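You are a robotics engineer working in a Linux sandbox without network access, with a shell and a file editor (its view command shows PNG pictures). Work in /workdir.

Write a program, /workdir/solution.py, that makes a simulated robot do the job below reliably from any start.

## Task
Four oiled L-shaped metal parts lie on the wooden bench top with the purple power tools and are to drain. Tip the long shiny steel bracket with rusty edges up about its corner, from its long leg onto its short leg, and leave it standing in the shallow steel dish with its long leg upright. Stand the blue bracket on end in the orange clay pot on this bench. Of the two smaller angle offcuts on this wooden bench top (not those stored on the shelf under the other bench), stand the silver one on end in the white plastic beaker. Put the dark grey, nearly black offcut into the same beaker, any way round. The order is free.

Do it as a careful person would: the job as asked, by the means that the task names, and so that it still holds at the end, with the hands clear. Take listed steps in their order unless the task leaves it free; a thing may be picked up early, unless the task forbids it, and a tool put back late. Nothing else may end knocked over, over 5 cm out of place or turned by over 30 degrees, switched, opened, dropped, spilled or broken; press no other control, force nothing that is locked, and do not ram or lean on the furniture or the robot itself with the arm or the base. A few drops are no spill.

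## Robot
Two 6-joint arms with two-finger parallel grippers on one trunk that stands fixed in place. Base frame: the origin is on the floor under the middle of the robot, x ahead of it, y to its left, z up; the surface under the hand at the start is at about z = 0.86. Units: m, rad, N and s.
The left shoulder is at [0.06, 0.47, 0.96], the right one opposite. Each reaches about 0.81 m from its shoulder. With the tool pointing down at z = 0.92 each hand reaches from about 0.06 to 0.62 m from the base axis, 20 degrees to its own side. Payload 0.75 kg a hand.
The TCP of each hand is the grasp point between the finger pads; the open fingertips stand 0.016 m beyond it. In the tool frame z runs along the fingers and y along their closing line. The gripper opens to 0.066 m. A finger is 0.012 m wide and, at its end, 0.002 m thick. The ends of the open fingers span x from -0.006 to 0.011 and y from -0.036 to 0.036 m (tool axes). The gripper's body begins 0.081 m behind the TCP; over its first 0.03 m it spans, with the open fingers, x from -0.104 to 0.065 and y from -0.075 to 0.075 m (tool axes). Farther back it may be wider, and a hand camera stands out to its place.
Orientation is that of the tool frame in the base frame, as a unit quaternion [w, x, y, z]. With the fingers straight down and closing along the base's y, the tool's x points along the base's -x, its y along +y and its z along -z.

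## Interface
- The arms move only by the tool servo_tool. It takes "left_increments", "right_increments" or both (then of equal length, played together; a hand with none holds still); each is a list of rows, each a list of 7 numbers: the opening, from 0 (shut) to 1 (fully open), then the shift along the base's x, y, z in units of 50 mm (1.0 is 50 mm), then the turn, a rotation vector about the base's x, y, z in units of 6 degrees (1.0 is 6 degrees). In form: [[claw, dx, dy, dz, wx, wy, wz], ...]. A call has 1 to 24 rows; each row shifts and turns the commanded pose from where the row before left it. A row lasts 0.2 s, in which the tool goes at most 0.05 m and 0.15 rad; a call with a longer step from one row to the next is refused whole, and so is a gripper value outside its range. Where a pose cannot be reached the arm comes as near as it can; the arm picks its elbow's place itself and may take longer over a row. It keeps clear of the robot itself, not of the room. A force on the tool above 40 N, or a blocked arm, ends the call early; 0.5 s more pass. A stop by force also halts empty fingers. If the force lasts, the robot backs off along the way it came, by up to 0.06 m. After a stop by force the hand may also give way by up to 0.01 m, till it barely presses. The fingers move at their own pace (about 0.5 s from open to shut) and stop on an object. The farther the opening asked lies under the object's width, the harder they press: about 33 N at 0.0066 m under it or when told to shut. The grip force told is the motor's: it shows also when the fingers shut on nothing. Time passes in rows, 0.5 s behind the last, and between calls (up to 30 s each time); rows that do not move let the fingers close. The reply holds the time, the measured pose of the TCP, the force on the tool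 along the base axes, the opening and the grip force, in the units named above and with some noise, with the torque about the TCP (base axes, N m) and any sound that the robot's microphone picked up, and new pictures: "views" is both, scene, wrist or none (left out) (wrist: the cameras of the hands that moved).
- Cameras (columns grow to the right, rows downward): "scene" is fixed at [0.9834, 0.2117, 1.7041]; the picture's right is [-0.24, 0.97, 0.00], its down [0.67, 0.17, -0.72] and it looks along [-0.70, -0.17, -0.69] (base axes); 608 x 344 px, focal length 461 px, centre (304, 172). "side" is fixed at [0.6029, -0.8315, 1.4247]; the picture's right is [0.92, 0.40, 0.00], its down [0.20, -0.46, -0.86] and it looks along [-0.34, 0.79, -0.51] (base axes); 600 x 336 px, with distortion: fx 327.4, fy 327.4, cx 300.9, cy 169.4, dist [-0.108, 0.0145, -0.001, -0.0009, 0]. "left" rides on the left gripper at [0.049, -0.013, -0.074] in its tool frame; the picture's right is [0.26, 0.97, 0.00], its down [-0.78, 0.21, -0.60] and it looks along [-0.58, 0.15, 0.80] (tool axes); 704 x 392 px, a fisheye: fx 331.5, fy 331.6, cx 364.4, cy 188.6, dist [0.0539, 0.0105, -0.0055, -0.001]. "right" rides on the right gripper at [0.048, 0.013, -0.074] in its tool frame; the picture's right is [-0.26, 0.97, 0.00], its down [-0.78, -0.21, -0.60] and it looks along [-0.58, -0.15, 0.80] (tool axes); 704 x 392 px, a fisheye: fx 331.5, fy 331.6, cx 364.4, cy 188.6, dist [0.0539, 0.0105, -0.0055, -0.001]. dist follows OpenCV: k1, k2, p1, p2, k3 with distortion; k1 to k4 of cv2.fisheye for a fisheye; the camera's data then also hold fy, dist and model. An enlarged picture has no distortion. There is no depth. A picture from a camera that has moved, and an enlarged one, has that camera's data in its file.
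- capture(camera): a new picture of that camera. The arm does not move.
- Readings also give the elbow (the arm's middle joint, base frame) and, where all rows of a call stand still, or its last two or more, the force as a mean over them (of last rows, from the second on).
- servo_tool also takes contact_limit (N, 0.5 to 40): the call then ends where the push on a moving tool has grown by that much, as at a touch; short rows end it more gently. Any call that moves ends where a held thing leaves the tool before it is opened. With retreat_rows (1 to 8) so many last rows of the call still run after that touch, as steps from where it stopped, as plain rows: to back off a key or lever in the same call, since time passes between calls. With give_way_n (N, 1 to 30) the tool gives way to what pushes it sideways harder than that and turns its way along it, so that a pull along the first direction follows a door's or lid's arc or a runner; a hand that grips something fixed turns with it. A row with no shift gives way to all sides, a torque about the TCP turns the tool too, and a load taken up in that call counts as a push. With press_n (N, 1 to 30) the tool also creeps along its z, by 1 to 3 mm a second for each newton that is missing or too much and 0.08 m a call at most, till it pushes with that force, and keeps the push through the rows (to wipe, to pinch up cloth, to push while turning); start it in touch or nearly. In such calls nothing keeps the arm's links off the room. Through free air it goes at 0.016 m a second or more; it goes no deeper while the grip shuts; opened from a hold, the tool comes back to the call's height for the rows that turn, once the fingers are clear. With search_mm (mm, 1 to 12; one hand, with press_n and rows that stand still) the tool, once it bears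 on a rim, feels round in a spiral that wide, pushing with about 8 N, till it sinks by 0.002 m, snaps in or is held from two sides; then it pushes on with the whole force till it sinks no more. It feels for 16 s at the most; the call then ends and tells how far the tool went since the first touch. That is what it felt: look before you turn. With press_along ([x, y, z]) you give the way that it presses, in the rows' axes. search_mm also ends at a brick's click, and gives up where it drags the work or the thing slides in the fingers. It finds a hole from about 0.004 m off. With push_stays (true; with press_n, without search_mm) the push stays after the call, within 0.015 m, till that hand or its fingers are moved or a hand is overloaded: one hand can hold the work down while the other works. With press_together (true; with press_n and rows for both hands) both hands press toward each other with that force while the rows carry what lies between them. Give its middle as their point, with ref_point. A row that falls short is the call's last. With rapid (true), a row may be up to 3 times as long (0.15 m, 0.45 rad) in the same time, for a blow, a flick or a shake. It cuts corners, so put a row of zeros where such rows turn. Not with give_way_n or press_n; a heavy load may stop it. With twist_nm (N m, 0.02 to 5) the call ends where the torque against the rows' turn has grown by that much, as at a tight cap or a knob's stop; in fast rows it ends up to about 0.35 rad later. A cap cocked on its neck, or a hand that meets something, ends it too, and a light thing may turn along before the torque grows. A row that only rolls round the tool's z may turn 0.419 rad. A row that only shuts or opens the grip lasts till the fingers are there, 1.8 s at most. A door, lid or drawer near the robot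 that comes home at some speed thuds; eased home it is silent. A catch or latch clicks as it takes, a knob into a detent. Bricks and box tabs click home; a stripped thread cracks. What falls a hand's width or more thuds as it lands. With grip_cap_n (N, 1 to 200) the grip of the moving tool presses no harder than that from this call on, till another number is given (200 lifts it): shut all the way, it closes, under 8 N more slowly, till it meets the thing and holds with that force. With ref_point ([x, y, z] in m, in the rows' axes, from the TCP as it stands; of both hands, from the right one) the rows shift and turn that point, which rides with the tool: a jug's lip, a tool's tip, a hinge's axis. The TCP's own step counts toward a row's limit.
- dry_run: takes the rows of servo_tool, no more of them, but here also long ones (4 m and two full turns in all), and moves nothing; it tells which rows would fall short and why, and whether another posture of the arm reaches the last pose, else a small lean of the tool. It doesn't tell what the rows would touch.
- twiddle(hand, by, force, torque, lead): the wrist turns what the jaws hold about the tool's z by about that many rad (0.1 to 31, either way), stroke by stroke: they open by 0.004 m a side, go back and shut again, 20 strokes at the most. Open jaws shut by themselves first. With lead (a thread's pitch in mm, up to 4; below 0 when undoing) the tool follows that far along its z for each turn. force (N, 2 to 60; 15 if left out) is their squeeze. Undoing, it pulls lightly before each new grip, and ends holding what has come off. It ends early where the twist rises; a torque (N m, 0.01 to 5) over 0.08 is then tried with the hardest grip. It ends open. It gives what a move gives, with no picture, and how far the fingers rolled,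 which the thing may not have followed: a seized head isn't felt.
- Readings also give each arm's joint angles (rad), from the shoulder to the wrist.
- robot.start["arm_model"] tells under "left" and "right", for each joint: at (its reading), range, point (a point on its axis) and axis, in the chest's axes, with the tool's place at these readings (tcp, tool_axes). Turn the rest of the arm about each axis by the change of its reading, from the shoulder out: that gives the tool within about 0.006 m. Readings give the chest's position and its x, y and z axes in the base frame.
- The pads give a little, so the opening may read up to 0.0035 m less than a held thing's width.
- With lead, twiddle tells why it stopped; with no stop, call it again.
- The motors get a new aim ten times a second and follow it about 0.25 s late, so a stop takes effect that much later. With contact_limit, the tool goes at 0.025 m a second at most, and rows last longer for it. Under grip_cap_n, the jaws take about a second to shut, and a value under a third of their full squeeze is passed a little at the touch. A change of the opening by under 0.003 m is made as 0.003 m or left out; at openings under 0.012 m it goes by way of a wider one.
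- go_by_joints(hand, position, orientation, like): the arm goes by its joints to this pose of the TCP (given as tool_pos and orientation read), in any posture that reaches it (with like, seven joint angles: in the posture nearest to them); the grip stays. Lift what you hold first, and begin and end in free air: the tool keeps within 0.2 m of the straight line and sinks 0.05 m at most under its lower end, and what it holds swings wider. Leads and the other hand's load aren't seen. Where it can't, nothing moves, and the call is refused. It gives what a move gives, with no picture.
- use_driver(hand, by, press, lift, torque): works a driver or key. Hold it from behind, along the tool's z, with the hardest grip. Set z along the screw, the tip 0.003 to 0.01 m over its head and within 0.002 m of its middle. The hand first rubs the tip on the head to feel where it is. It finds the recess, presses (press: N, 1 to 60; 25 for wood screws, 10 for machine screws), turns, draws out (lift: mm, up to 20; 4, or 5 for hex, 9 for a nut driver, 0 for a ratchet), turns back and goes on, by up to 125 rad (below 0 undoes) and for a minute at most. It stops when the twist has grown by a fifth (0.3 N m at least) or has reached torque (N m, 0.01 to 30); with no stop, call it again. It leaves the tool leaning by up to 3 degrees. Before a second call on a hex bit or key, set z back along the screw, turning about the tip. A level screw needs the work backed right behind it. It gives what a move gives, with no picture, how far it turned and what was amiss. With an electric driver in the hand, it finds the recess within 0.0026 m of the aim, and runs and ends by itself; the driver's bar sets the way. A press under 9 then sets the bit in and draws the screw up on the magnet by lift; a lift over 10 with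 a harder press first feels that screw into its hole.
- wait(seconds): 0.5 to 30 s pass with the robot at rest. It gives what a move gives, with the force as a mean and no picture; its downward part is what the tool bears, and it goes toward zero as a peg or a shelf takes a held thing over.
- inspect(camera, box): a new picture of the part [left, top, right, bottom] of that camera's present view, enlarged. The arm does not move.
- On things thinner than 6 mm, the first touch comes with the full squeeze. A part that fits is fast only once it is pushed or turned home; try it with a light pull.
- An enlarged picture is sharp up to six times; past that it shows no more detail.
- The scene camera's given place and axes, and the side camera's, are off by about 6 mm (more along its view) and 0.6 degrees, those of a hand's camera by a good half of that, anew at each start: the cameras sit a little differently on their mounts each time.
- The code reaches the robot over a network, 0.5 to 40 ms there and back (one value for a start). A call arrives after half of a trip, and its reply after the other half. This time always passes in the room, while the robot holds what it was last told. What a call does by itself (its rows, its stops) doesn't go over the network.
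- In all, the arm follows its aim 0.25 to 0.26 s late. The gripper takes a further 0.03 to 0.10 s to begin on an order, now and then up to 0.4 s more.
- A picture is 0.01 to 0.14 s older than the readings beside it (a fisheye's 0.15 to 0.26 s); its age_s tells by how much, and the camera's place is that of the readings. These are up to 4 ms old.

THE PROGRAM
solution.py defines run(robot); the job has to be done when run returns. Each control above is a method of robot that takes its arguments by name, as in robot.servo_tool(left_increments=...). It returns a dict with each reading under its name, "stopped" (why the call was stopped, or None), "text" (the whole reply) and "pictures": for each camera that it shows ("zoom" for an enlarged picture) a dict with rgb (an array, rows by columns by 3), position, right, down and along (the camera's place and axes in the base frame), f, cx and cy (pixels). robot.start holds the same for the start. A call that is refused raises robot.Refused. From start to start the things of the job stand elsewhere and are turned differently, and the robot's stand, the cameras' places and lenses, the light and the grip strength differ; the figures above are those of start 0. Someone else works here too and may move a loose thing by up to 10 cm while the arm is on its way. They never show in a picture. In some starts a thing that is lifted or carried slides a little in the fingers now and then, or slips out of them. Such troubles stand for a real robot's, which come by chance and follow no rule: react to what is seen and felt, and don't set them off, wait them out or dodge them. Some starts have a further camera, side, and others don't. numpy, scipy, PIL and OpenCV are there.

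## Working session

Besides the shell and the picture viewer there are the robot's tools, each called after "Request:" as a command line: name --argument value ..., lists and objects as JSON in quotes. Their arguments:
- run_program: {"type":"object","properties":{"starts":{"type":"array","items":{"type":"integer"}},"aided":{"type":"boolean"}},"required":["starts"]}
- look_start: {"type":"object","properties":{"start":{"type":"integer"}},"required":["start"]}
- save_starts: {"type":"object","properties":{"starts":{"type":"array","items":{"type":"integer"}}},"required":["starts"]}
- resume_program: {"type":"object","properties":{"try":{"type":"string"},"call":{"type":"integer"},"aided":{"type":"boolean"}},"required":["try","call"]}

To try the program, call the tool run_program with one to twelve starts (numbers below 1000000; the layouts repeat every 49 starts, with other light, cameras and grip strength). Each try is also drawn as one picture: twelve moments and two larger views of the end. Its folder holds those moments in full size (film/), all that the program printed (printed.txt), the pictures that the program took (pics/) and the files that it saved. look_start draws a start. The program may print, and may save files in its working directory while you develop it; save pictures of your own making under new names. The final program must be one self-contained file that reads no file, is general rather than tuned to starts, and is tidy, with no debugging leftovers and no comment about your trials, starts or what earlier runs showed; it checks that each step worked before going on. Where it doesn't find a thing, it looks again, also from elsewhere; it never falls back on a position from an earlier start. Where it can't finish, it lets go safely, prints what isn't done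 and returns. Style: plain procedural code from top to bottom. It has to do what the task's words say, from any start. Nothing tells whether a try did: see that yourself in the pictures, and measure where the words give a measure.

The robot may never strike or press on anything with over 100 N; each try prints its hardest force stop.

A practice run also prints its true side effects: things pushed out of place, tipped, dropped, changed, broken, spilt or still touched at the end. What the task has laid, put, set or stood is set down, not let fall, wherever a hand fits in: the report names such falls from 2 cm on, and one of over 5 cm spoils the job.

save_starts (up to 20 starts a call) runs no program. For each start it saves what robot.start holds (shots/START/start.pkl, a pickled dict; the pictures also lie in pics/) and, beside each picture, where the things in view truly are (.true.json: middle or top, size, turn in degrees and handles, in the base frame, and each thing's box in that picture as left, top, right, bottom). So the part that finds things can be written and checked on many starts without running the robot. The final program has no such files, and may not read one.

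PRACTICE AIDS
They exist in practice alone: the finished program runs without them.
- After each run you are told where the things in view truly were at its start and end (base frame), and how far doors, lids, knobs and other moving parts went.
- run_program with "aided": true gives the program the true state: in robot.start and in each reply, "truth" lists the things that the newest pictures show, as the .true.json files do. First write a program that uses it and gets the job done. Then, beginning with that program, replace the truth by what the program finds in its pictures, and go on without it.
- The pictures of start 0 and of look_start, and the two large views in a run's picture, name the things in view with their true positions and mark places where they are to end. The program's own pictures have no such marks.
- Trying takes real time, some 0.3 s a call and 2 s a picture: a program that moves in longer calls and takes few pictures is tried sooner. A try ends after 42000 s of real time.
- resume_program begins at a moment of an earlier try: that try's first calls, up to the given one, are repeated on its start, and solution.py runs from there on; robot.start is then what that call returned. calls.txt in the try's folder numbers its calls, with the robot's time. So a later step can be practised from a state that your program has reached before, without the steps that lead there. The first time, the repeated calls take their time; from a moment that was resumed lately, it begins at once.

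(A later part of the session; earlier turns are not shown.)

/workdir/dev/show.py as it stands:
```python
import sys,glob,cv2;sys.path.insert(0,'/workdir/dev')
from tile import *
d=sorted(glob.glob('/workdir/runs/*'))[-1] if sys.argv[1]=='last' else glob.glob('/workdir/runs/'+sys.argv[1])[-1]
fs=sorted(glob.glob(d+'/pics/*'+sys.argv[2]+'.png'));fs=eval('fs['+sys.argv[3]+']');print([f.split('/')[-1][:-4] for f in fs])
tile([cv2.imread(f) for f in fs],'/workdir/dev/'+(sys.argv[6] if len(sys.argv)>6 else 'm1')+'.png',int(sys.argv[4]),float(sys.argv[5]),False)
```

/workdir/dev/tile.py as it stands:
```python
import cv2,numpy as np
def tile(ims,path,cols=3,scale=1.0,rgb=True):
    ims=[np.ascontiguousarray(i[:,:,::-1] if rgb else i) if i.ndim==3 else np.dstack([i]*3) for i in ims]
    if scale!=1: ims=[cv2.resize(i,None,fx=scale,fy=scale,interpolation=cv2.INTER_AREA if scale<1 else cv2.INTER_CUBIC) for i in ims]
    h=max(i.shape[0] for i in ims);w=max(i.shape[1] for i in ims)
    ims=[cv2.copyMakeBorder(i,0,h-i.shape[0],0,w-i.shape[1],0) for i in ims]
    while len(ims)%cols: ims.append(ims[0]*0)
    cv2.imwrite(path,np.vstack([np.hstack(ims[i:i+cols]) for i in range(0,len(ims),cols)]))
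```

```bash
cd /workdir; for d in $(ls -d runs/* | tail -2); do grep -v '^$' $d/printed.txt | sed 's/pos \[[^]]*\]//; s/ \[\]$//; s/  */ /g'; done; python3 dev/show.py '008_start6' zoom : 4 0.6;  python3 dev/show.py last zoom : 4 0.6 m2
```

```text
dark t 6.0 err [-1.2 4.2 5.2] [-0.3 0.8 -0. ] F [1.27, -0.94, 5.79] w 0.0659 0.0 
corr 0.7534722222222222 [-6.6 4.3 2.7] [-1.7 0.4 3. ]
shut t 10.1 err [-2.2 2.5 4.9] [-0.4 0.8 -0.3] F [0.59, -1.29, 5.72] w 0.0023 32.0 ([0.279, 0.072, 0.875], -98.0, 0, [0.86, 0.89])
lift t 12.2 err [ -5.9 7. -17. ] [ 1.7 2.6 -0.5] F [0.45, -0.83, -11.54] w 0.0023 32.1 ([0.324, 0.055, 0.901], -90.0, 3, [0.883, 0.918])
lift t 14.8 err [ -0.3 0. -14.5] [ 1.5 2.5 -0.5] F [0.0, -0.28, -9.8] w 0.0023 32.2 ([0.279, 0.072, 0.875], -98.0, 0, [0.86, 0.89])
above t 19.0 err [-0.9 -5.7 -2.5] [1.1 1.6 0.7] F [2.87, -12.88, 0.32] w 0.0023 32.4 ([0.251, 0.254, 1.113], -112.0, 89, [1.033, 1.194])
off [-0.007 -0.008 0.006]
in t 21.9 err [-3.7 1.1 5.9] [-0.1 1.2 0.7] F [-1.02, -1.46, 3.61] w 0.0023 32.4 ([0.246, 0.257, 0.974], -135.0, 78, [0.892, 1.055])
touch t 31.2 err [-3.2 1.3 8.8] [-0.1 1.1 0.7] F [-2.6, -4.1, 11.9] w 0.0023 31.8 
down t 32.6 err [-3.1 1.3 8.8] [-0.1 1. 0.5] F [-2.18, -3.84, 12.52] w 0.0023 32.2 ([0.246, 0.256, 0.946], -136.0, 78, [0.864, 1.027])
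cap t 34.0 err [-2.9 1.2 8.9] [0.1 0.9 0.6] F [-2.3, -4.93, 11.93] w 0.0027 4.4 ([0.246, 0.256, 0.946], -136.0, 78, [0.864, 1.028])
open t 35.5 err [-2.3 1. 8.9] [-0. 0.8 0.4] F [-1.64, -3.5, 11.17] w 0.0097 0.5 ([0.259, 0.269, 0.944], -140.0, 65, [0.864, 1.024])
open t 37.0 err [-2. 0.6 9.2] [0.1 0.7 0.3] F [-0.6, 2.15, 10.59] w 0.0226 0.1 ([0.257, 0.272, 0.946], -138.0, 66, [0.865, 1.026])
away t 40.5 err [-1.6 -4.1 -3.4] [1.7 1. 0.6] F [0.37, -1.09, -7.41] w 0.023 0.1 ([0.258, 0.271, 0.944], -141.0, 65, [0.864, 1.024])
silver t 45.9 err [-1.7 1.5 6.2] [-0.4 0.9 0. ] F [1.13, -0.8, 5.75] w 0.0655 0.0 
corr 0 [0. 0. 0.] [0. 0. 0.]
shut t 49.6 err [-2.9 3. 5.7] [-0.3 1. 0.2] F [-3.35, 3.74, 3.62] w 0.002 32.2 ([0.274, 0.072, 0.875], -100.0, 1, [0.86, 0.891])
lift t 51.8 err [ -5.1 4.9 -11. ] [ 1.6 2.5 -0.4] F [-0.07, -1.14, -10.07] w 0.002 31.7 ([0.272, 0.075, 0.906], -101.0, 2, [0.889, 0.923])
lift t 54.4 err [ -1.3 -0.7 -10.5] [ 1.3 2.4 -0.2] F [0.36, -1.05, -8.38] w 0.002 32.2 ([0.277, 0.07, 1.058], -100.0, 1, [1.041, 1.074])
above t 58.3 err [-0.7 -5.7 -3.6] [1. 1.4 0.9] F [2.47, -14.14, 0.97] w 0.002 31.8 ([0.252, 0.217, 1.112], 147.0, 90, [1.032, 1.193])
off [-0.006 -0.009 0.005]
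in t 61.3 err [-3.2 0.5 6.7] [-0.5 0.9 0.8] F [-1.32, -2.23, 5.25] w 0.002 31.9 ([0.256, 0.237, 0.943], -136.0, 62, [0.864, 1.022])
touch t 69.7 err [-2.5 0.8 11.7] [-0.3 0.7 0.8] F [-2.9, -4.1, 16.5] w 0.002 31.8 
down t 71.0 err [-2.3 0.7 11.7] [-0.2 0.6 0.8] F [-2.98, -3.96, 16.16] w 0.002 32.1 ([0.26, 0.24, 0.943], -135.0, 64, [0.864, 1.022])
cap t 72.4 err [-2.2 0.4 11.8] [-0.1 0.5 0.5] F [-1.92, -2.05, 15.96] w 0.0027 5.0 ([0.26, 0.24, 0.943], -135.0, 64, [0.864, 1.022])
open t 73.9 err [-1.8 0.1 11.6] [0.2 0.8 0.3] F [-1.19, -2.05, 14.87] w 0.0097 0.7 ([0.257, 0.236, 0.944], -136.0, 65, [0.864, 1.024])
open t 75.5 err [-1.1 -0.3 11.7] [0.2 0.5 0.2] F [-0.54, -1.03, 15.08] w 0.0226 0.1 ([0.254, 0.238, 0.944], -138.0, 65, [0.864, 1.024])
away t 78.9 err [-1.6 -3. -3.9] [1.8 1.1 0.8] F [1.64, -0.7, -7.08] w 0.0226 0.1 ([0.253, 0.237, 0.944], -139.0, 65, [0.864, 1.024])
blue t 84.2 err [-2.1 0.5 5.1] [ 0.1 1.3 -0.2] F [1.66, -1.94, 5.67] w 0.0655 0.0 
corr 0.6161879895561357 [-3.6 3.9 -1.8] [-1.6 2.2 2.5]
shut t 88.1 err [-3.3 1.4 5.2] [-0.1 1.2 -0.2] F [4.59, -3.57, 6.52] w 0.0398 31.5 ([0.398, 0.086, 0.883], 72.0, 0, [0.86, 0.905])
lift t 90.2 err [ -5.8 4.1 -21.6] [ 1.9 3.6 -0.4] F [0.23, -0.48, -11.2] w 0.0398 32.2 ([0.396, 0.089, 0.905], 72.0, 3, [0.881, 0.93])
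lift t 92.8 err [-1.3 1.7 -6.5] [ 0.9 2.1 -0.1] F [-12.74, 9.31, -11.7] w 0.0398 32.2 ([0.401, 0.086, 1.071], 73.0, 1, [1.047, 1.094])
above t 96.4 err [ 2.1 -5.5 -13.7] [0.9 2.6 0.5] F [13.07, -16.38, -0.4] w 0.0398 32.5 ([0.417, 0.253, 1.076], 137.0, 89, [1.019, 1.132])
off [-0.005 -0.012 -0.007]
in t 99.4 err [-4.3 -0. 3.8] [-0.6 1.2 0.8] F [0.11, -2.32, 3.1] w 0.0398 31.9 ([0.418, 0.267, 0.944], 130.0, 88, [0.886, 1.001])
touch t 107.7 err [-3.1 0.4 9.4] [-0.4 0.9 0.7] F [0.3, -2.5, 10.1] w 0.0398 32.0 
down t 109.0 err [-3. 0.4 9.3] [-0.2 0.9 0.7] F [0.06, -3.01, 9.49] w 0.0398 32.0 ([0.42, 0.267, 0.922], 129.0, 88, [0.865, 0.979])
cap t 110.4 err [-2.3 0.5 8.9] [-0.5 0.2 0.6] F [1.02, -3.48, 8.23] w 0.0402 4.6 ([0.42, 0.267, 0.922], 129.0, 88, [0.865, 0.979])
open t 111.8 err [-3.2 0.8 4.7] [-0.4 0.8 0.8] F [-0.21, -0.97, 5.28] w 0.0472 0.2 ([0.42, 0.26, 0.918], -141.0, 98, [0.86, 0.977])
open t 113.1 err [-3.4 0.8 4.1] [-0.6 0.9 0.5] F [0.06, -1.31, 3.92] w 0.0601 0.0 ([0.419, 0.253, 0.904], -110.0, 120, [0.845, 0.964])
away t 116.6 err [ 0.7 -2.8 -11.4] [1.6 2.5 0.6] F [1.43, -0.11, -7.16] w 0.0601 0.0 ([0.419, 0.253, 0.904], -110.0, 120, [0.845, 0.964])
dark t 5.8 err [-0.9 2.3 4. ] [-0.1 1.2 -0.3] F [1.73, -1.86, 5.83] w 0.0659 0.1 
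corr 0.7251082251082251 [ 2.8 0.4 -12.7] [ 0.4 -4.4 -6. ]
shut t 10.1 err [-1.7 3.7 7.5] [-0.5 1.1 0.1] F [-6.79, 5.81, 6.25] w 0.0025 33.2 ([0.497, 0.081, 0.875], -83.0, 0, [0.86, 0.89])
lift t 12.2 err [ -5.6 7.1 -24.1] [ 1.6 3.7 -0.1] F [-1.86, 1.81, -9.86] w 0.0025 32.8 ([0.491, 0.084, 0.891], -84.0, 4, [0.872, 0.909])
lift t 14.8 err [-1.8 3.9 -2.2] [ 0.5 1.7 -0.2] F [-23.22, 15.58, -14.11] w 0.0025 32.9 ([0.49, 0.082, 1.064], -86.0, 2, [1.048, 1.08])
above t 18.4 err [ 4.9 -4. -10.2] [0.6 2.5 1.2] F [13.28, -12.65, -0.63] w 0.0025 33.0 ([0.411, 0.369, 1.085], 170.0, 89, [1.004, 1.166])
off [-0.004 0.01 -0.022]
in t 21.4 err [-0.6 3.6 33.2] [ 0.7 -1.5 -0.2] F [3.64, -7.19, 35.95] w 0.0036 32.9 ([0.404, 0.368, 0.983], 157.0, 91, [0.902, 1.065])
STOP stopped in row 2 (left hand): the force on the tool passed its limit at 40 N (the readings are from after the stop); the commanded pose is now the measured one
touch t 24.2 err [-0.1 0.1 6.1] [0. 0. 0.1] F [1.6, -2.2, 8.9] w 0.0031 33.0 
down t 25.5 err [-0.1 0.1 6. ] [ 0.1 -0. 0. ] F [1.05, -2.47, 8.41] w 0.0031 33.1 ([0.405, 0.368, 0.984], 155.0, 91, [0.902, 1.065])
cap t 26.9 err [ 0.3 -0.1 6.2] [-0.3 -1.5 0.1] F [1.73, -3.0, 7.46] w 0.0041 3.5 ([0.405, 0.368, 0.984], 154.0, 91, [0.902, 1.065])
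open t 28.5 err [-0.4 -0.1 4.1] [-0.7 -1. 0.4] F [-0.35, -0.61, 4.49] w 0.0111 0.1 ([0.43, 0.349, 0.869], 129.0, 125, [0.847, 0.891])
open t 30.0 err [-0.4 -0.1 3.9] [-0.8 -1.2 0.4] F [-0.15, 0.46, 3.9] w 0.0241 0.1 ([0.43, 0.349, 0.869], 129.0, 125, [0.847, 0.891])
away t 33.5 err [ 4.8 -4.6 -10.4] [1. 0.3 0.3] F [2.13, -0.04, -7.35] w 0.0241 0.1 ([0.43, 0.349, 0.869], 129.0, 125, [0.847, 0.891])
silver t 39.0 err [0.3 0.6 4.7] [0.1 0.4 1.7] F [0.8, -0.79, 6.18] w 0.0659 0.1 
corr 0.8114035087719298 [ 0.3 1.3 -11.4] [ 0.3 -4.1 -6.5]
shut t 43.2 err [0.5 1.2 6.8] [-0.4 -0. 1.5] F [1.81, -0.04, 9.46] w 0.0021 33.0 ([0.395, 0.094, 0.875], -86.0, 0, [0.86, 0.89])
lift t 45.4 err [ -4. 4.6 -17.3] [1.8 2.4 1.8] F [0.8, -0.04, -10.12] w 0.0021 33.4 ([0.39, 0.097, 0.9], -86.0, 2, [0.883, 0.917])
lift t 48.0 err [ 1. -1.5 -15.8] [1.7 2.3 1.5] F [0.42, -1.24, -8.67] w 0.0021 33.3 ([0.39, 0.091, 1.052], -88.0, 3, [1.035, 1.068])
above t 51.7 err [ 2.2 -2. -1.1] [-0.9 -0.7 0. ] F [4.68, -3.73, 3.46] w 0.0021 33.3 ([0.414, 0.331, 1.096], -148.0, 88, [1.015, 1.177])
off [-0.001 0.008 -0.011]
in t 54.7 err [-1.4 2.3 5.8] [-0.9 -1.2 0.5] F [1.44, -1.47, 4.87] w 0.0021 33.2 ([0.404, 0.32, 0.96], -114.0, 80, [0.878, 1.041])
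touch t 61.2 err [-1.3 1.5 8.7] [-0.9 -1.3 0.4] F [-1.9, 1.4, 8.0] w 0.0021 32.6 
down t 62.5 err [-1.2 1.5 8.7] [-0.8 -1.4 0.2] F [-1.78, 0.73, 9.15] w 0.0021 32.7 ([0.404, 0.319, 0.942], -113.0, 80, [0.86, 1.023])
cap t 63.9 err [-1. 1.4 8.3] [-0.7 -1.4 0.1] F [-4.01, 4.11, 8.13] w 0.0028 4.9 ([0.404, 0.319, 0.942], -114.0, 80, [0.86, 1.023])
open t 65.5 err [-1.2 1.3 5.6] [-1.1 -1.4 0.4] F [-0.18, -0.06, 5.31] w 0.0095 0.1 ([0.404, 0.325, 0.941], -111.0, 76, [0.86, 1.023])
open t 67.0 err [-1.4 1.4 5.1] [-1.1 -1.4 0.4] F [-1.01, 1.03, 4.33] w 0.0225 0.1 ([0.404, 0.325, 0.941], -111.0, 76, [0.86, 1.023])
away t 70.5 err [ 3.9 -3.7 -11.9] [0.9 0.4 0.3] F [2.23, -0.65, -7.45] w 0.0225 0.1 ([0.404, 0.325, 0.941], -111.0, 76, [0.86, 1.023])
blue t 76.5 err [-1.8 1.6 2.9] [-0.1 0.7 1.7] F [2.39, -1.96, 5.82] w 0.0659 0.0 
corr 0.8690476190476191 [ 1.3 2.8 -14.1] [ 1. -3.4 -6.7]
touch t 81.8 err [-0.7 3.9 9.3] [-0.4 0.4 2.3] F [-7.2, 5.2, 13.2] w 0.0582 0.0 
shut t 84.1 err [-0.7 4.7 4.3] [-0.2 0.4 1.8] F [-1.43, 1.86, 7.61] w 0.0395 33.3 ([0.583, 0.125, 0.883], -63.0, 0, [0.86, 0.905])
tip t 87.1 err [-3.4 4.7 -5. ] [0.4 1.1 1.6] F [-26.24, 15.8, -5.56] w 0.0393 32.2 ([0.583, 0.111, 0.9], -64.0, 20, [0.86, 0.941])
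tip t 88.7 err [-17.3 19.2 -33.9] [-3.6 0.3 0.6] F [3.2, -3.2, 0.5] w 0.0393 32.6 ([0.591, 0.09, 0.921], -66.0, 33, [0.872, 0.97])
tip t 89.5 err [-33.3 60.5 -54.4] [-11.4 -4. 1.7] F [12.1, -7.2, -3.2] w 0.0396 32.6 ([0.587, 0.097, 0.903], -65.0, 24, [0.86, 0.946])
lift t 92.0 err [-33.1 60.8 -62.7] [-11.3 -1.7 2.1] F [10.95, -4.45, -4.9] w 0.0393 32.2 ([0.544, 0.181, 0.986], -63.0, 17, [0.947, 1.025])
Traceback (most recent call last):
 File "solution.py", line 29, in run
 T=choose('left',[pose(rax(2,y),goal)@gf for y in np.arange(0,6.28,0.2)],ik('left',a.cmd))
 File "/workdir/dev/ex.py", line 38, in choose
 return best[1]
 ~~~~^^^
TypeError: 'NoneType' object is not subscriptable
['008_zoom', '011_zoom', '025_zoom', '031_zoom', '038_zoom', '041_zoom', '054_zoom', '060_zoom', '067_zoom', '070_zoom', '083_zoom', '089_zoom']
['008_zoom', '011_zoom', '017_zoom', '023_zoom', '030_zoom', '033_zoom', '044_zoom', '050_zoom']
```

View /workdir/dev/m1.png

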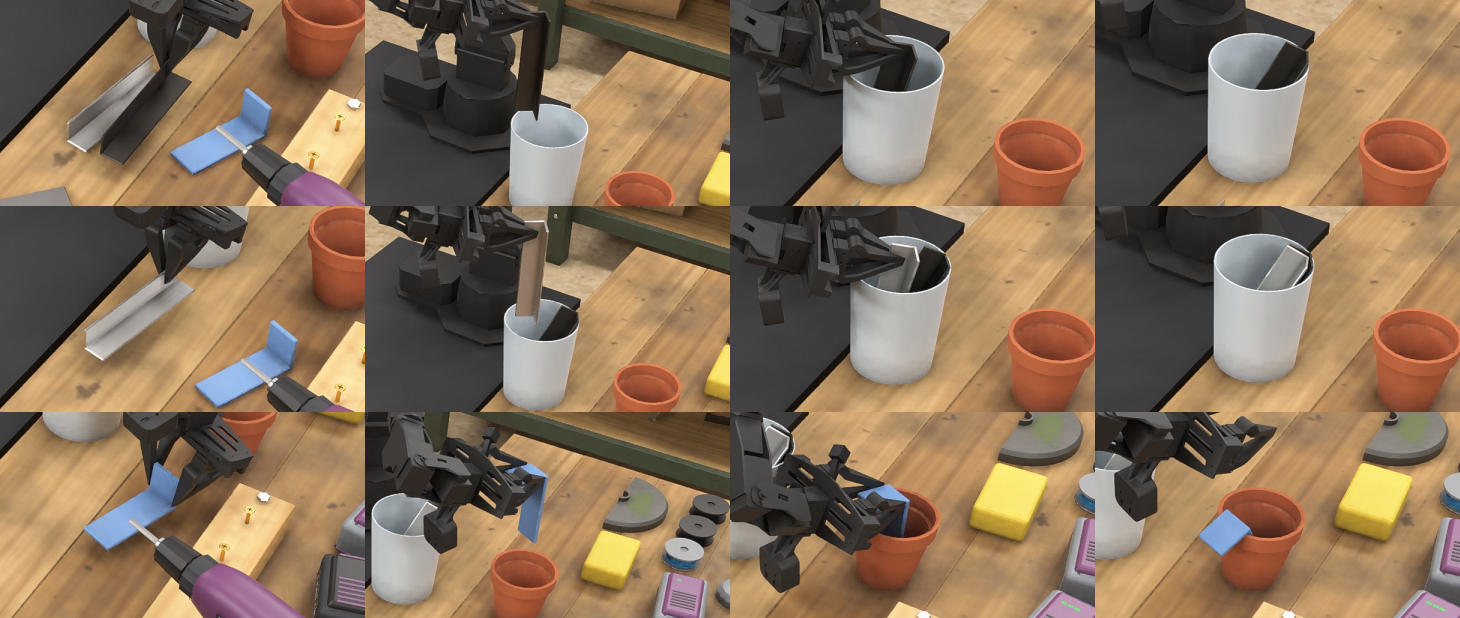

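View /workdir/dev/m2.png

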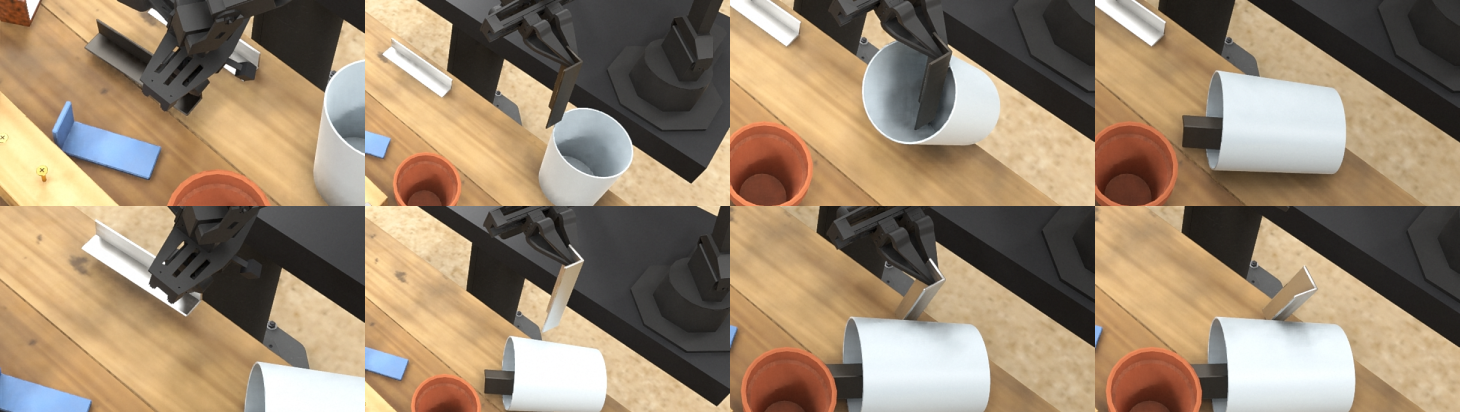

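```bash
cd /workdir; ls; ls dev; cat dev/kin.py
```

```text
dev
pics
runs
shots
solution.py
start0
__pycache__
col.py
err.pkl
ex.py
kin.py
m1.png
m2.png
mont.py
show.py
t1.py
t2.py
t3.py
t4.py
tab.py
tab2.py
tile.py
vis0.py
import numpy as np
from scipy.spatial.transform import Rotation as Rot
L1,L2,L3,OFF=0.30585,0.3,0.1998,0.19595
SH={'left':np.array([0.06,0.47,0.96]),'right':np.array([0.06,-0.47,0.96])}
SG={'left':np.array([-1,1,1,-1,1,-1.]),'right':np.ones(6)}
LO=np.array([-3.05,-1.815,0.035,-3.05,-1.83,-3.05]);HI=np.array([3.05,1.22,3.10,3.05,2.199,3.05])
def rot(v): return Rot.from_rotvec(v).as_matrix()
def rvec(R): return Rot.from_matrix(R).as_rotvec()
def rax(i,a):
    a=np.asarray(a,float);R=np.zeros(a.shape+(3,3));j,k=(i+1)%3,(i+2)%3
    R[...,i,i]=1;R[...,j,j]=R[...,k,k]=np.cos(a);R[...,k,j]=np.sin(a);R[...,j,k]=-np.sin(a);return R
def pose(R,p):
    R=np.asarray(R);p=np.asarray(p,float);sh=np.broadcast_shapes(R.shape[:-2],p.shape[:-1])
    T=np.zeros(sh+(4,4));T[...,:3,:3]=R;T[...,:3,3]=p;T[...,3,3]=1;return T
inv=np.linalg.inv
def fk(hand,q,full=False):
    q=np.asarray(q)*SG[hand]
    R0=rax(2,q[...,0]);E=SH[hand]+L1*(R0@rax(1,q[...,1]+OFF))[...,2]
    R2=R0@rax(1,q[...,1]+q[...,2]);W=E+L2*R2[...,2]
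    R=R2@rax(2,q[...,3])@rax(1,q[...,4])@rax(2,q[...,5])
    T=pose(R,W+L3*R[...,2])
    return (T,E,W) if full else T
def ik(hand,T,flip=False):
    R=T[...,:3,:3];W=T[...,:3,3]-L3*R[...,2]-SH[hand]
    d=np.linalg.norm(W,axis=-1);q0=np.arctan2(W[...,1],W[...,0])
    with np.errstate(invalid='ignore'):
        b=np.arccos((d*d-L1*L1-L2*L2)/(2*L1*L2))
    a=np.arctan2(np.hypot(W[...,0],W[...,1]),W[...,2])-np.arctan2(L2*np.sin(b),L1+L2*np.cos(b))
    M=np.swapaxes(rax(2,q0)@rax(1,a+b),-1,-2)@R;s=-1 if flip else 1
    q=np.stack([q0,a-OFF,b+OFF,np.arctan2(s*M[...,1,2],s*M[...,0,2]),s*np.arccos(np.clip(M[...,2,2],-1,1)),np.arctan2(s*M[...,2,1],-s*M[...,2,0])],-1)
    return q*SG[hand]
def rq(r,h): return np.delete(np.array(r[h+'_joint angles']),2)
def rT(r,h):
    w,x,y,z=r[h+'_orientation'];return pose(Rot.from_quat([x,y,z,w]).as_matrix(),r[h+'_tool_pos'])
def tool(p,az,lean,roll=0):
    # wrist leans toward azimuth az (deg) by lean (deg); roll 0: tool +x on the leaning (lower) side
    R=rax(2,np.radians(az+180))@rax(1,np.pi-np.radians(lean))@rax(2,np.radians(roll))
    return pose(R,p)
class Arm:
    def __init__(s,robot,h):
        s.robot=robot;s.h=h;s.r=robot.start;s.cmd=rT(s.r,h);s.open=1.0
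    def rows(s,Ts,hold=0,**kw):
        rows=[];c=s.cmd
        for T in Ts:
            rows.append([s.open,*((T[:3,3]-c[:3,3])/0.05),*(rvec(T[:3,:3]@c[:3,:3].T)/np.radians(6))]);c=T
        rows+=[[s.open,0,0,0,0,0,0]]*hold
        s.cmd=c
        for i in range(0,len(rows),24):
            k=dict(kw)
            if i+24<len(rows): k.pop('views',None)
            s.r=s.robot.servo_tool(**{s.h+'_increments':[[float(v) for v in r] for r in rows[i:i+24]]},**k)
            if s.r['stopped']:
                print('STOP',s.r['stopped']);s.cmd=rT(s.r,s.h);break
        return s.r
    def line(s,T,v=0.03,w=0.12,**kw):
        A=s.cmd;dr=rvec(T[:3,:3]@A[:3,:3].T);dp=T[:3,3]-A[:3,3]
        n=int(np.ceil(max(np.linalg.norm(dp)/v,np.linalg.norm(dr)/w,1e-3)))
        return s.rows([pose(rot(dr*k/n)@A[:3,:3],A[:3,3]+dp*k/n) for k in range(1,n+1)],**kw)
    def joints(s,T,**kw):
        a=ik(s.h,s.cmd);b=ik(s.h,T);n=1
        while True:
            Ts=fk(s.h,np.linspace(a,b,n+1))
            if np.linalg.norm(np.diff(Ts[:,:3,3],axis=0),axis=1).max()<0.04 and np.linalg.norm(rvec(Ts[1:,:3,:3]@np.swapaxes(Ts[:-1,:3,:3],1,2)),axis=1).max()<0.13 and np.abs(b-a).max()/n<0.2: break
            n+=1
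        return s.rows(Ts[1:],**kw)
    def grip(s,o,n=4,**kw):
        s.open=o;return s.rows([],hold=n,**kw)
    def err(s):
        T=rT(s.r,s.h);return np.round((T[:3,3]-s.cmd[:3,3])*1e3,1),np.round(np.degrees(rvec(T[:3,:3]@s.cmd[:3,:3].T)),1)
if __name__=='__main__':
    import pickle
    for st in [0,2,4]:
        d=pickle.load(open(f'/workdir/shots/{st}/start.pkl','rb'))
        for h in SH:
            T=fk(h,rq(d,h));print(np.round(T-rT(d,h),4)[:3].ravel(),np.round(ik(h,rT(d,h))-rq(d,h),3),np.abs(fk(h,ik(h,T,True))-T).max())
    print(tool([0,0,0],180,0),tool([0,0,0],180,30))
```

```bash
cd /workdir; cat dev/vis0.py; cat dev/ex.py
```

```text
import sys;sys.path.insert(0,'/workdir/dev')
from kin import *
import cv2
Z0=0.86
SHAPES={'steel':dict(L=(0.16,0.05,0.04,0.005),col='grey'),'blue':dict(L=(0.11,0.045,0.04,0.005),col='blue'),
 'silver':dict(L=(0.03,0.03,0.16,0.003),col='grey'),'dark':dict(L=(0.03,0.03,0.16,0.003),col='dark'),
 'dish':dict(cup=[(0.035,0),(0.054,0.031)],col='grey'),'pot':dict(cup=[(0.033,0),(0.046,0.07),(0.05,0.071),(0.051,0.093)],col='clay'),'beaker':dict(cup=[(0.048,0),(0.057,0.14)],col='grey')}
def ramp(x,a,b): return np.clip((x-a)/(b-a),0,1)
def mkview(p):
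    v=dict(p);v['T']=pose(np.array([p['right'],p['down'],p['along']]).T,p['position'])
    U,_,V=np.linalg.svd(v['T'][:3,:3]);v['T'][:3,:3]=U@V
    f=cv2.GaussianBlur(p['rgb'].astype(np.float32),(0,0),0.7);a=np.log(f+8)
    u,w,l=a[...,0]-a[...,1],a[...,1]-a[...,2],a.mean(-1)
    wood=(u>0.12)&(u<0.45)&(w>0.28)&(w<0.7)&(l>4.2)
    l=l-(np.median(l[wood]) if wood.sum()>500 else 5)
    c={}
    c['grey']=ramp(u+w,0.42,0.2)*ramp(u,-0.25,-0.13)*ramp(w,-0.2,-0.1)*ramp(l,-0.8,-0.45)
    c['dark']=ramp(l,-0.15,-0.45)*ramp(u+w,0.65,0.4)*ramp(u,-0.25,-0.13)*ramp(w,-0.2,-0.1)
    c['blue']=ramp(u,-0.06,-0.18)
    c['clay']=c['rust']=ramp(u,0.35,0.55)*ramp(w,0,0.15)
    v['cls']=c;v['f32']=f
    return v
def project(v,X):
    x,y,z=X[...,0],X[...,1],X[...,2];r=np.hypot(x,y)+1e-12
    if v.get('model')=='fisheye':
        t=np.arctan2(r,z);k=v['dist'];s=t*(1+t**2*(k[0]+t**2*(k[1]+t**2*(k[2]+t**2*k[3]))))/r;s=np.where(t<1.35,s,1e5)
    else: s=1/np.maximum(z,1e-4)
    return np.stack([v['cx']-0.5+v['f']*x*s,v['cy']-0.5+v.get('fy',v['f'])*y*s],-1)
def app(T,X): return X@T[:3,:3].T+T[:3,3]
def boxes(L):
    A,B,w,t=L;return [(np.array([0,-w/2,0]),np.array([A,w/2,t])),(np.array([0,-w/2,0]),np.array([t,w/2,B]))]
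def hits(sh,eye,P):
    d=eye-P;n=np.linalg.norm(d,axis=1);out=np.zeros(len(P),bool)
    if 'L' in sh:
        for lo,hi in boxes(sh['L']):
            a=(lo+2e-4-P)/(d+1e-12);b=(hi-2e-4-P)/(d+1e-12)
            t0=np.minimum(a,b).max(1);t1=np.maximum(a,b).min(1);out|=(t0<t1)&(t1>0)&(t0<1)
    else:
        (r0,z0),(r1,z1)=sh['cup'][0],sh['cup'][-1];k=(r1-r0)/(z1-z0);r=r0-0.001+k*(P[:,2]-z0)
        a=d[:,0]**2+d[:,1]**2-(k*d[:,2])**2;b=P[:,0]*d[:,0]+P[:,1]*d[:,1]-r*k*d[:,2];c=P[:,0]**2+P[:,1]**2-r*r
        q=b*b-a*c
        for s in(-1,1):
            t=(-b+s*np.sqrt(np.maximum(q,0)))/a;z=P[:,2]+t*d[:,2];out|=(q>0)&(t*n>0.004)&(t<1)&(z>z0)&(z<z1)
    return out
def edges(name,sh,eye,step=0.004):
    P=[];D=[];I=[];C=[]
    def add(p,d,i,c): P.append(p);D.append(np.broadcast_to(d,p.shape));I.append(np.broadcast_to(i,p.shape));C.extend([c]*len(p))
    if 'L' in sh:
        A,B,w,t=sh['L'];V=np.array([[0,0,0],[A,0,0],[A,0,t],[t,0,t],[t,0,B],[0,0,B]]);Y=np.array([0,1.,0])
        E=np.roll(V,-1,0)-V;ln=np.linalg.norm(E,axis=1);E/=ln[:,None];N=np.cross(Y,E)
        col=[sh['col']]*7
        if name=='steel': col=['rust','rust','grey','grey','rust','rust','rust']
        def seg(a,b,faces):
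            n=max(2,int(np.linalg.norm(b-a)/step));p=a+((np.arange(n)+.5)/n)[:,None]*(b-a)
            fr=[(eye-a)@f[0]/np.linalg.norm(eye-a)>0 for f in faces]
            if fr[0] and fr[1] and faces[0][2]==faces[1][2]: return
            fs=sorted([f for f,k in zip(faces,fr) if k],key=lambda f:f[2])
            if fs: add(p,(b-a)/np.linalg.norm(b-a),fs[0][1],fs[0][2])
        for i in range(6):
            seg(V[i]-Y*w/2,V[i]+Y*w/2,[(N[i],E[i],col[i]),(N[i-1],-E[i-1],col[(i-1)%6])])
            for s in(-1,1): seg(V[i]+s*Y*w/2,V[(i+1)%6]+s*Y*w/2,[(N[i],-s*Y,col[i]),(s*Y,-N[i],col[6])])
    else:
        pr=sh['cup'];az=np.arctan2(eye[1],eye[0]);h=np.hypot(*eye[:2])
        def ring(r,z,a): 
            e=np.stack([np.cos(a),np.sin(a),0*a],1);return r*e+[0,0,z],np.cross([0,0,1],e),e
        p,d,e=ring(*pr[-1],np.arange(0,6.28,step/pr[-1][0]));add(p,d,-e,sh['col'])
        for j,((r0,z0),(r1,z1)) in enumerate(zip(pr,pr[1:])):
            c=(r0+(r1-r0)/(z1-z0)*(eye[2]-z0))/h
            if abs(c)>=1 or name=='dish' or z1-z0<0.005: continue
            b=np.arccos(c)
            if j==0: p,d,e=ring(r0,z0,az+np.arange(-b,b,step/r0));add(p,d,-e+[0,0,1],sh['col'])
            for s in(-1,1):
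                z=np.arange(z0+step,z1-step/2,step);e=np.array([np.cos(az+s*b),np.sin(az+s*b),0]);k=(r1-r0)/(z1-z0)
                add((r0+k*(z-z0))[:,None]*e+z[:,None]*[0,0,1],k*e+[0,0,1],-e,sh['col'])
    if not P: return np.zeros((0,3)),np.zeros((0,3)),np.zeros((0,3)),np.array([])
    P,D,I=map(np.vstack,(P,D,I));ok=~hits(sh,eye,P) if 'L' in sh else np.ones(len(P),bool)
    return P[ok],D[ok],I[ok],np.array(C)[ok]
def samp(im,uv): return cv2.remap(im,uv.astype(np.float32),None,cv2.INTER_LINEAR,borderMode=cv2.BORDER_CONSTANT)
def samples(v,Tc,things,name):
    T=things[name];sh=SHAPES[name];eye=app(inv(T),Tc[:3,3]);P,D,I,C=edges(name,sh,eye)
    M=inv(Tc)@T;uv=project(v,app(M,P));t=project(v,app(M,P+D*1e-4))-uv;t/=np.linalg.norm(t,axis=1)[:,None]+1e-12
    n=np.stack([t[:,1],-t[:,0]],1);n*=-np.sign(((project(v,app(M,P+I*1e-4))-uv)*n).sum(1))[:,None]
    H,W=v['rgb'].shape[:2];ok=(uv>4).all(1)&(uv[:,0]<W-5)&(uv[:,1]<H-5)
    for o in things:
        if o!=name: K=inv(things[o]);ok&=~hits(SHAPES[o],app(K,Tc[:3,3]),app(K@T,P))
    if 'mask' in v and ok.any(): ok&=samp(v['mask'],uv[None])[0]<0.5
    return P[ok],uv[ok],n[ok],C[ok]
def measure(v,uv,n,C,R):
    s=np.arange(-R-3,R+3.1,0.5);t=n[:,::-1]*[1,-1];g=uv[:,None]+n[:,None]*s[None,:,None]
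    f=sum(samp(v['f32'],g+k*t[:,None]) for k in(-1.5,0,1.5))/3
    G=np.linalg.norm((f[:,2:]-f[:,:-2]),axis=2);G=np.pad(G,((0,0),(1,1)))
    Pc=np.zeros(G.shape)
    for c in set(C): Pc[C==c]=samp(v['cls'][c],g[C==c])
    pin=(Pc[:,2:-10]+Pc[:,3:-9]+Pc[:,1:-11])/3;pout=(Pc[:,10:-2]+Pc[:,9:-3]+Pc[:,11:-1])/3
    g0,gl,gr=G[:,6:-6],G[:,5:-7],G[:,7:-5]
    S=g0/(g0+12)*(0.15+pin)*(1-0.6*pout)*(g0>=gl)*(g0>gr)*np.exp(-0.5*(s[6:-6]/R)**2)
    j=S.argmax(1);i=np.arange(len(j));a,b,c=gl[i,j],g0[i,j],gr[i,j]
    return s[6:-6][j]+0.25*(a-c)/np.minimum(a-2*b+c,-1e-6),S[i,j]
def tw(x): return pose(rot(x[3:]),x[:3])
def truth_things(tr):
    th={};off=[t for t in tr if t['name']=='angle offcut']
    off.sort(key=lambda t:t['centre'][0]-0.2*abs(t['centre'][1]))
    nm={'gate bracket':'steel','powder coated bracket':'blue','steel parts dish':'dish','clay pot':'pot','plastic beaker':'beaker'}
    k=0
    for t in tr:
        if t['name']=='angle offcut': n=['silver','dark'][k];k+=1
        elif t['name'] in nm: n=nm[t['name']]
        else: continue
        c=np.array([*t['centre'][:2],Z0]);sh=SHAPES[n];y=np.radians(t['yaw'])
        if 'cup' in sh: th[n]=pose(np.eye(3),c)
        else:
            R=rax(2,y+(np.pi if n in('steel','blue') else np.pi/2));th[n]=pose(R,c-R[:,0]*sh['L'][0]/2)
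    return th
def coarse(v,Tc,things,R=45):
    best=None
    H,W=v['rgb'].shape[:2]
    S=[samples(v,Tc,things,n) for n in things];uv=np.vstack([s[1] for s in S]);nn=np.vstack([s[2] for s in S]);C=np.concatenate([s[3] for s in S])
    X=np.vstack([app(inv(Tc)@things[n],s[0]) for n,s in zip(things,S)])
    if len(X)<20: return Tc
    g=np.radians(np.arange(-7,7.1,0.5));G=np.array([[a,b,c] for a in g for b in g for c in np.radians([-6,-4,-2,0,2,4,6])])
    U=project(v,np.einsum('kji,nj->kni',rot(G),X[::2]));nn=nn[::2];C=C[::2];sc=np.zeros(len(G))
    for c in set(C):
        b=cv2.GaussianBlur(v['cls'][c],(0,0),2);m=C==c;sc+=(samp(b,U[:,m]-3*nn[m])-samp(b,U[:,m]+3*nn[m])).sum(1)
    return Tc@pose(rot(G[sc.argmax()]),[0,0,0])
def fitcam(v,Tc,things,Rs=(8,6,4,3,2,2,2)):
    for R in Rs:
        J=[];r=[];w=[]
        for nme in things:
            P,uv,n,C=samples(v,Tc,things,nme)
            if len(P)<3: continue
            d,s=measure(v,uv,n,C,R);X=app(inv(Tc)@things[nme],P)
            J.append(np.stack([((project(v,app(tw(-1e-5*e),X))-uv)*n).sum(1)/1e-5 for e in np.eye(6)],1));r.append(d);w.append(s*(s>0.15))
        if not J: return Tc,0,9,None
        J,r,w=np.vstack(J),np.concatenate(r),np.concatenate(w);x=np.zeros(6)
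        for k in range(5):
            W=w/(1+((r-J@x)/(R/4))**2)**2;Hs=(J.T*W)@J+np.diag([1e3]*3+[100]*3);x=np.linalg.solve(Hs,(J.T*W)@r)
        Tc=Tc@tw(x)
    e=np.abs(r-J@x);return Tc,((e<1)&(w>0)).mean(),np.median(e),inv(Hs)
def draw(v,Tc,things,k=1):
    im=cv2.resize(v['rgb'],None,fx=k,fy=k,interpolation=cv2.INTER_CUBIC)
    for n in things:
        P,uv,nn,C=samples(v,Tc,things,n)
        for p in uv: cv2.circle(im,tuple(np.round(((p+.5)*k-.5)*16).astype(int)),12,(0,255,0),-1,cv2.LINE_AA,4)
    return im
from vis0 import *
import pickle
np.set_printoptions(linewidth=200,suppress=True)
def tt(r,name,near=None):
    c=[t for t in r.get('truth',[]) if t['name']==name]
    if near is not None: c.sort(key=lambda t:np.linalg.norm(np.array(t['centre'][:2])-near[:2]))
    return (c[0]['centre'],c[0]['yaw'],c[0]['tilt'],c[0]['foot_top_z']) if c else None
def say(a,tag,name=None,near=None):
    r=a.r;h=a.h
    print(tag,'t',r['t'],'pos',r[h+'_tool_pos'],'err',*a.err(),'F',r.get(h+'_mean force',r[h+'_wrist_force']),'w',r[h+'_width'],r[h+'_finger_force'],tt(r,name,near) if name else '',[ (k,v) for k,v in r.items() if 'sound' in k or 'heard' in k])
def about(p,axis,ang):
    R=rot(np.array(axis)*ang);return pose(R,p-R@p)
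def up(T,d): T=T.copy();T[2,3]+=d;return T
def bestroll(h,T):
    return T
def correction(a,th):
    h=a.h;v=mkview(a.r['pictures'][h])
    v['mask']=cv2.dilate(cv2.morphologyEx((v['rgb'].mean(2)<70).astype(np.uint8),cv2.MORPH_OPEN,np.ones((25,25))),np.ones((9,9))).astype(np.float32)
    Tc,q,e,C=fitcam(v,coarse(v,v['T'],th),th)
    Tr=rT(a.r,h);E=inv(Tr)@Tc@inv(v['T'])@Tr
    print('corr',q,np.round(E[:3,3]*1e3,1),np.round(np.degrees(rvec(E[:3,:3])),1));return E
def zoom(robot,cam,X,size=0.12):
    p=robot.start['pictures'][cam];d=np.array(X)-p['position'];u=p['cx']+p['f']*(d@p['right'])/(d@p['along']);v=p['cy']+p['f']*(d@p['down'])/(d@p['along']);w=size*p['f']/(d@p['along'])
    H,W=p['rgb'].shape[:2]
    return robot.inspect(camera=cam,box=[int(max(0,u-1.5*w)),int(max(0,v-w)),int(min(W,u+1.5*w)),int(min(H,v+w))])
def touch(a,step=0.002,n=14):
    for k in range(n):
        z=a.r[a.h+'_tool_pos'][2];a.line(up(a.cmd,-step),hold=1)
        if k>1 and z-a.r[a.h+'_tool_pos'][2]<0.0003 and a.r[a.h+'_tool_pos'][2]-a.cmd[2,3]>0.006: break
    say(a,'touch')
def choose(h,Ts,ref):
    best=None
    for T in Ts:
        q=ik(h,T);q2=ik(h,up(T,0.16))
        if not(np.all((q>LO+.1)&(q<HI-.1)) and np.all((q2>LO+.1)&(q2<HI-.1))) or min(q[4],q2[4])<0.3 or min(q[2],q2[2])<0.45: continue
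        c=np.abs(q2-ref).sum()+3*max(0,q[2]-2.2)
        if best is None or c<best[0]: best=(c,T)
    return best[1]
```

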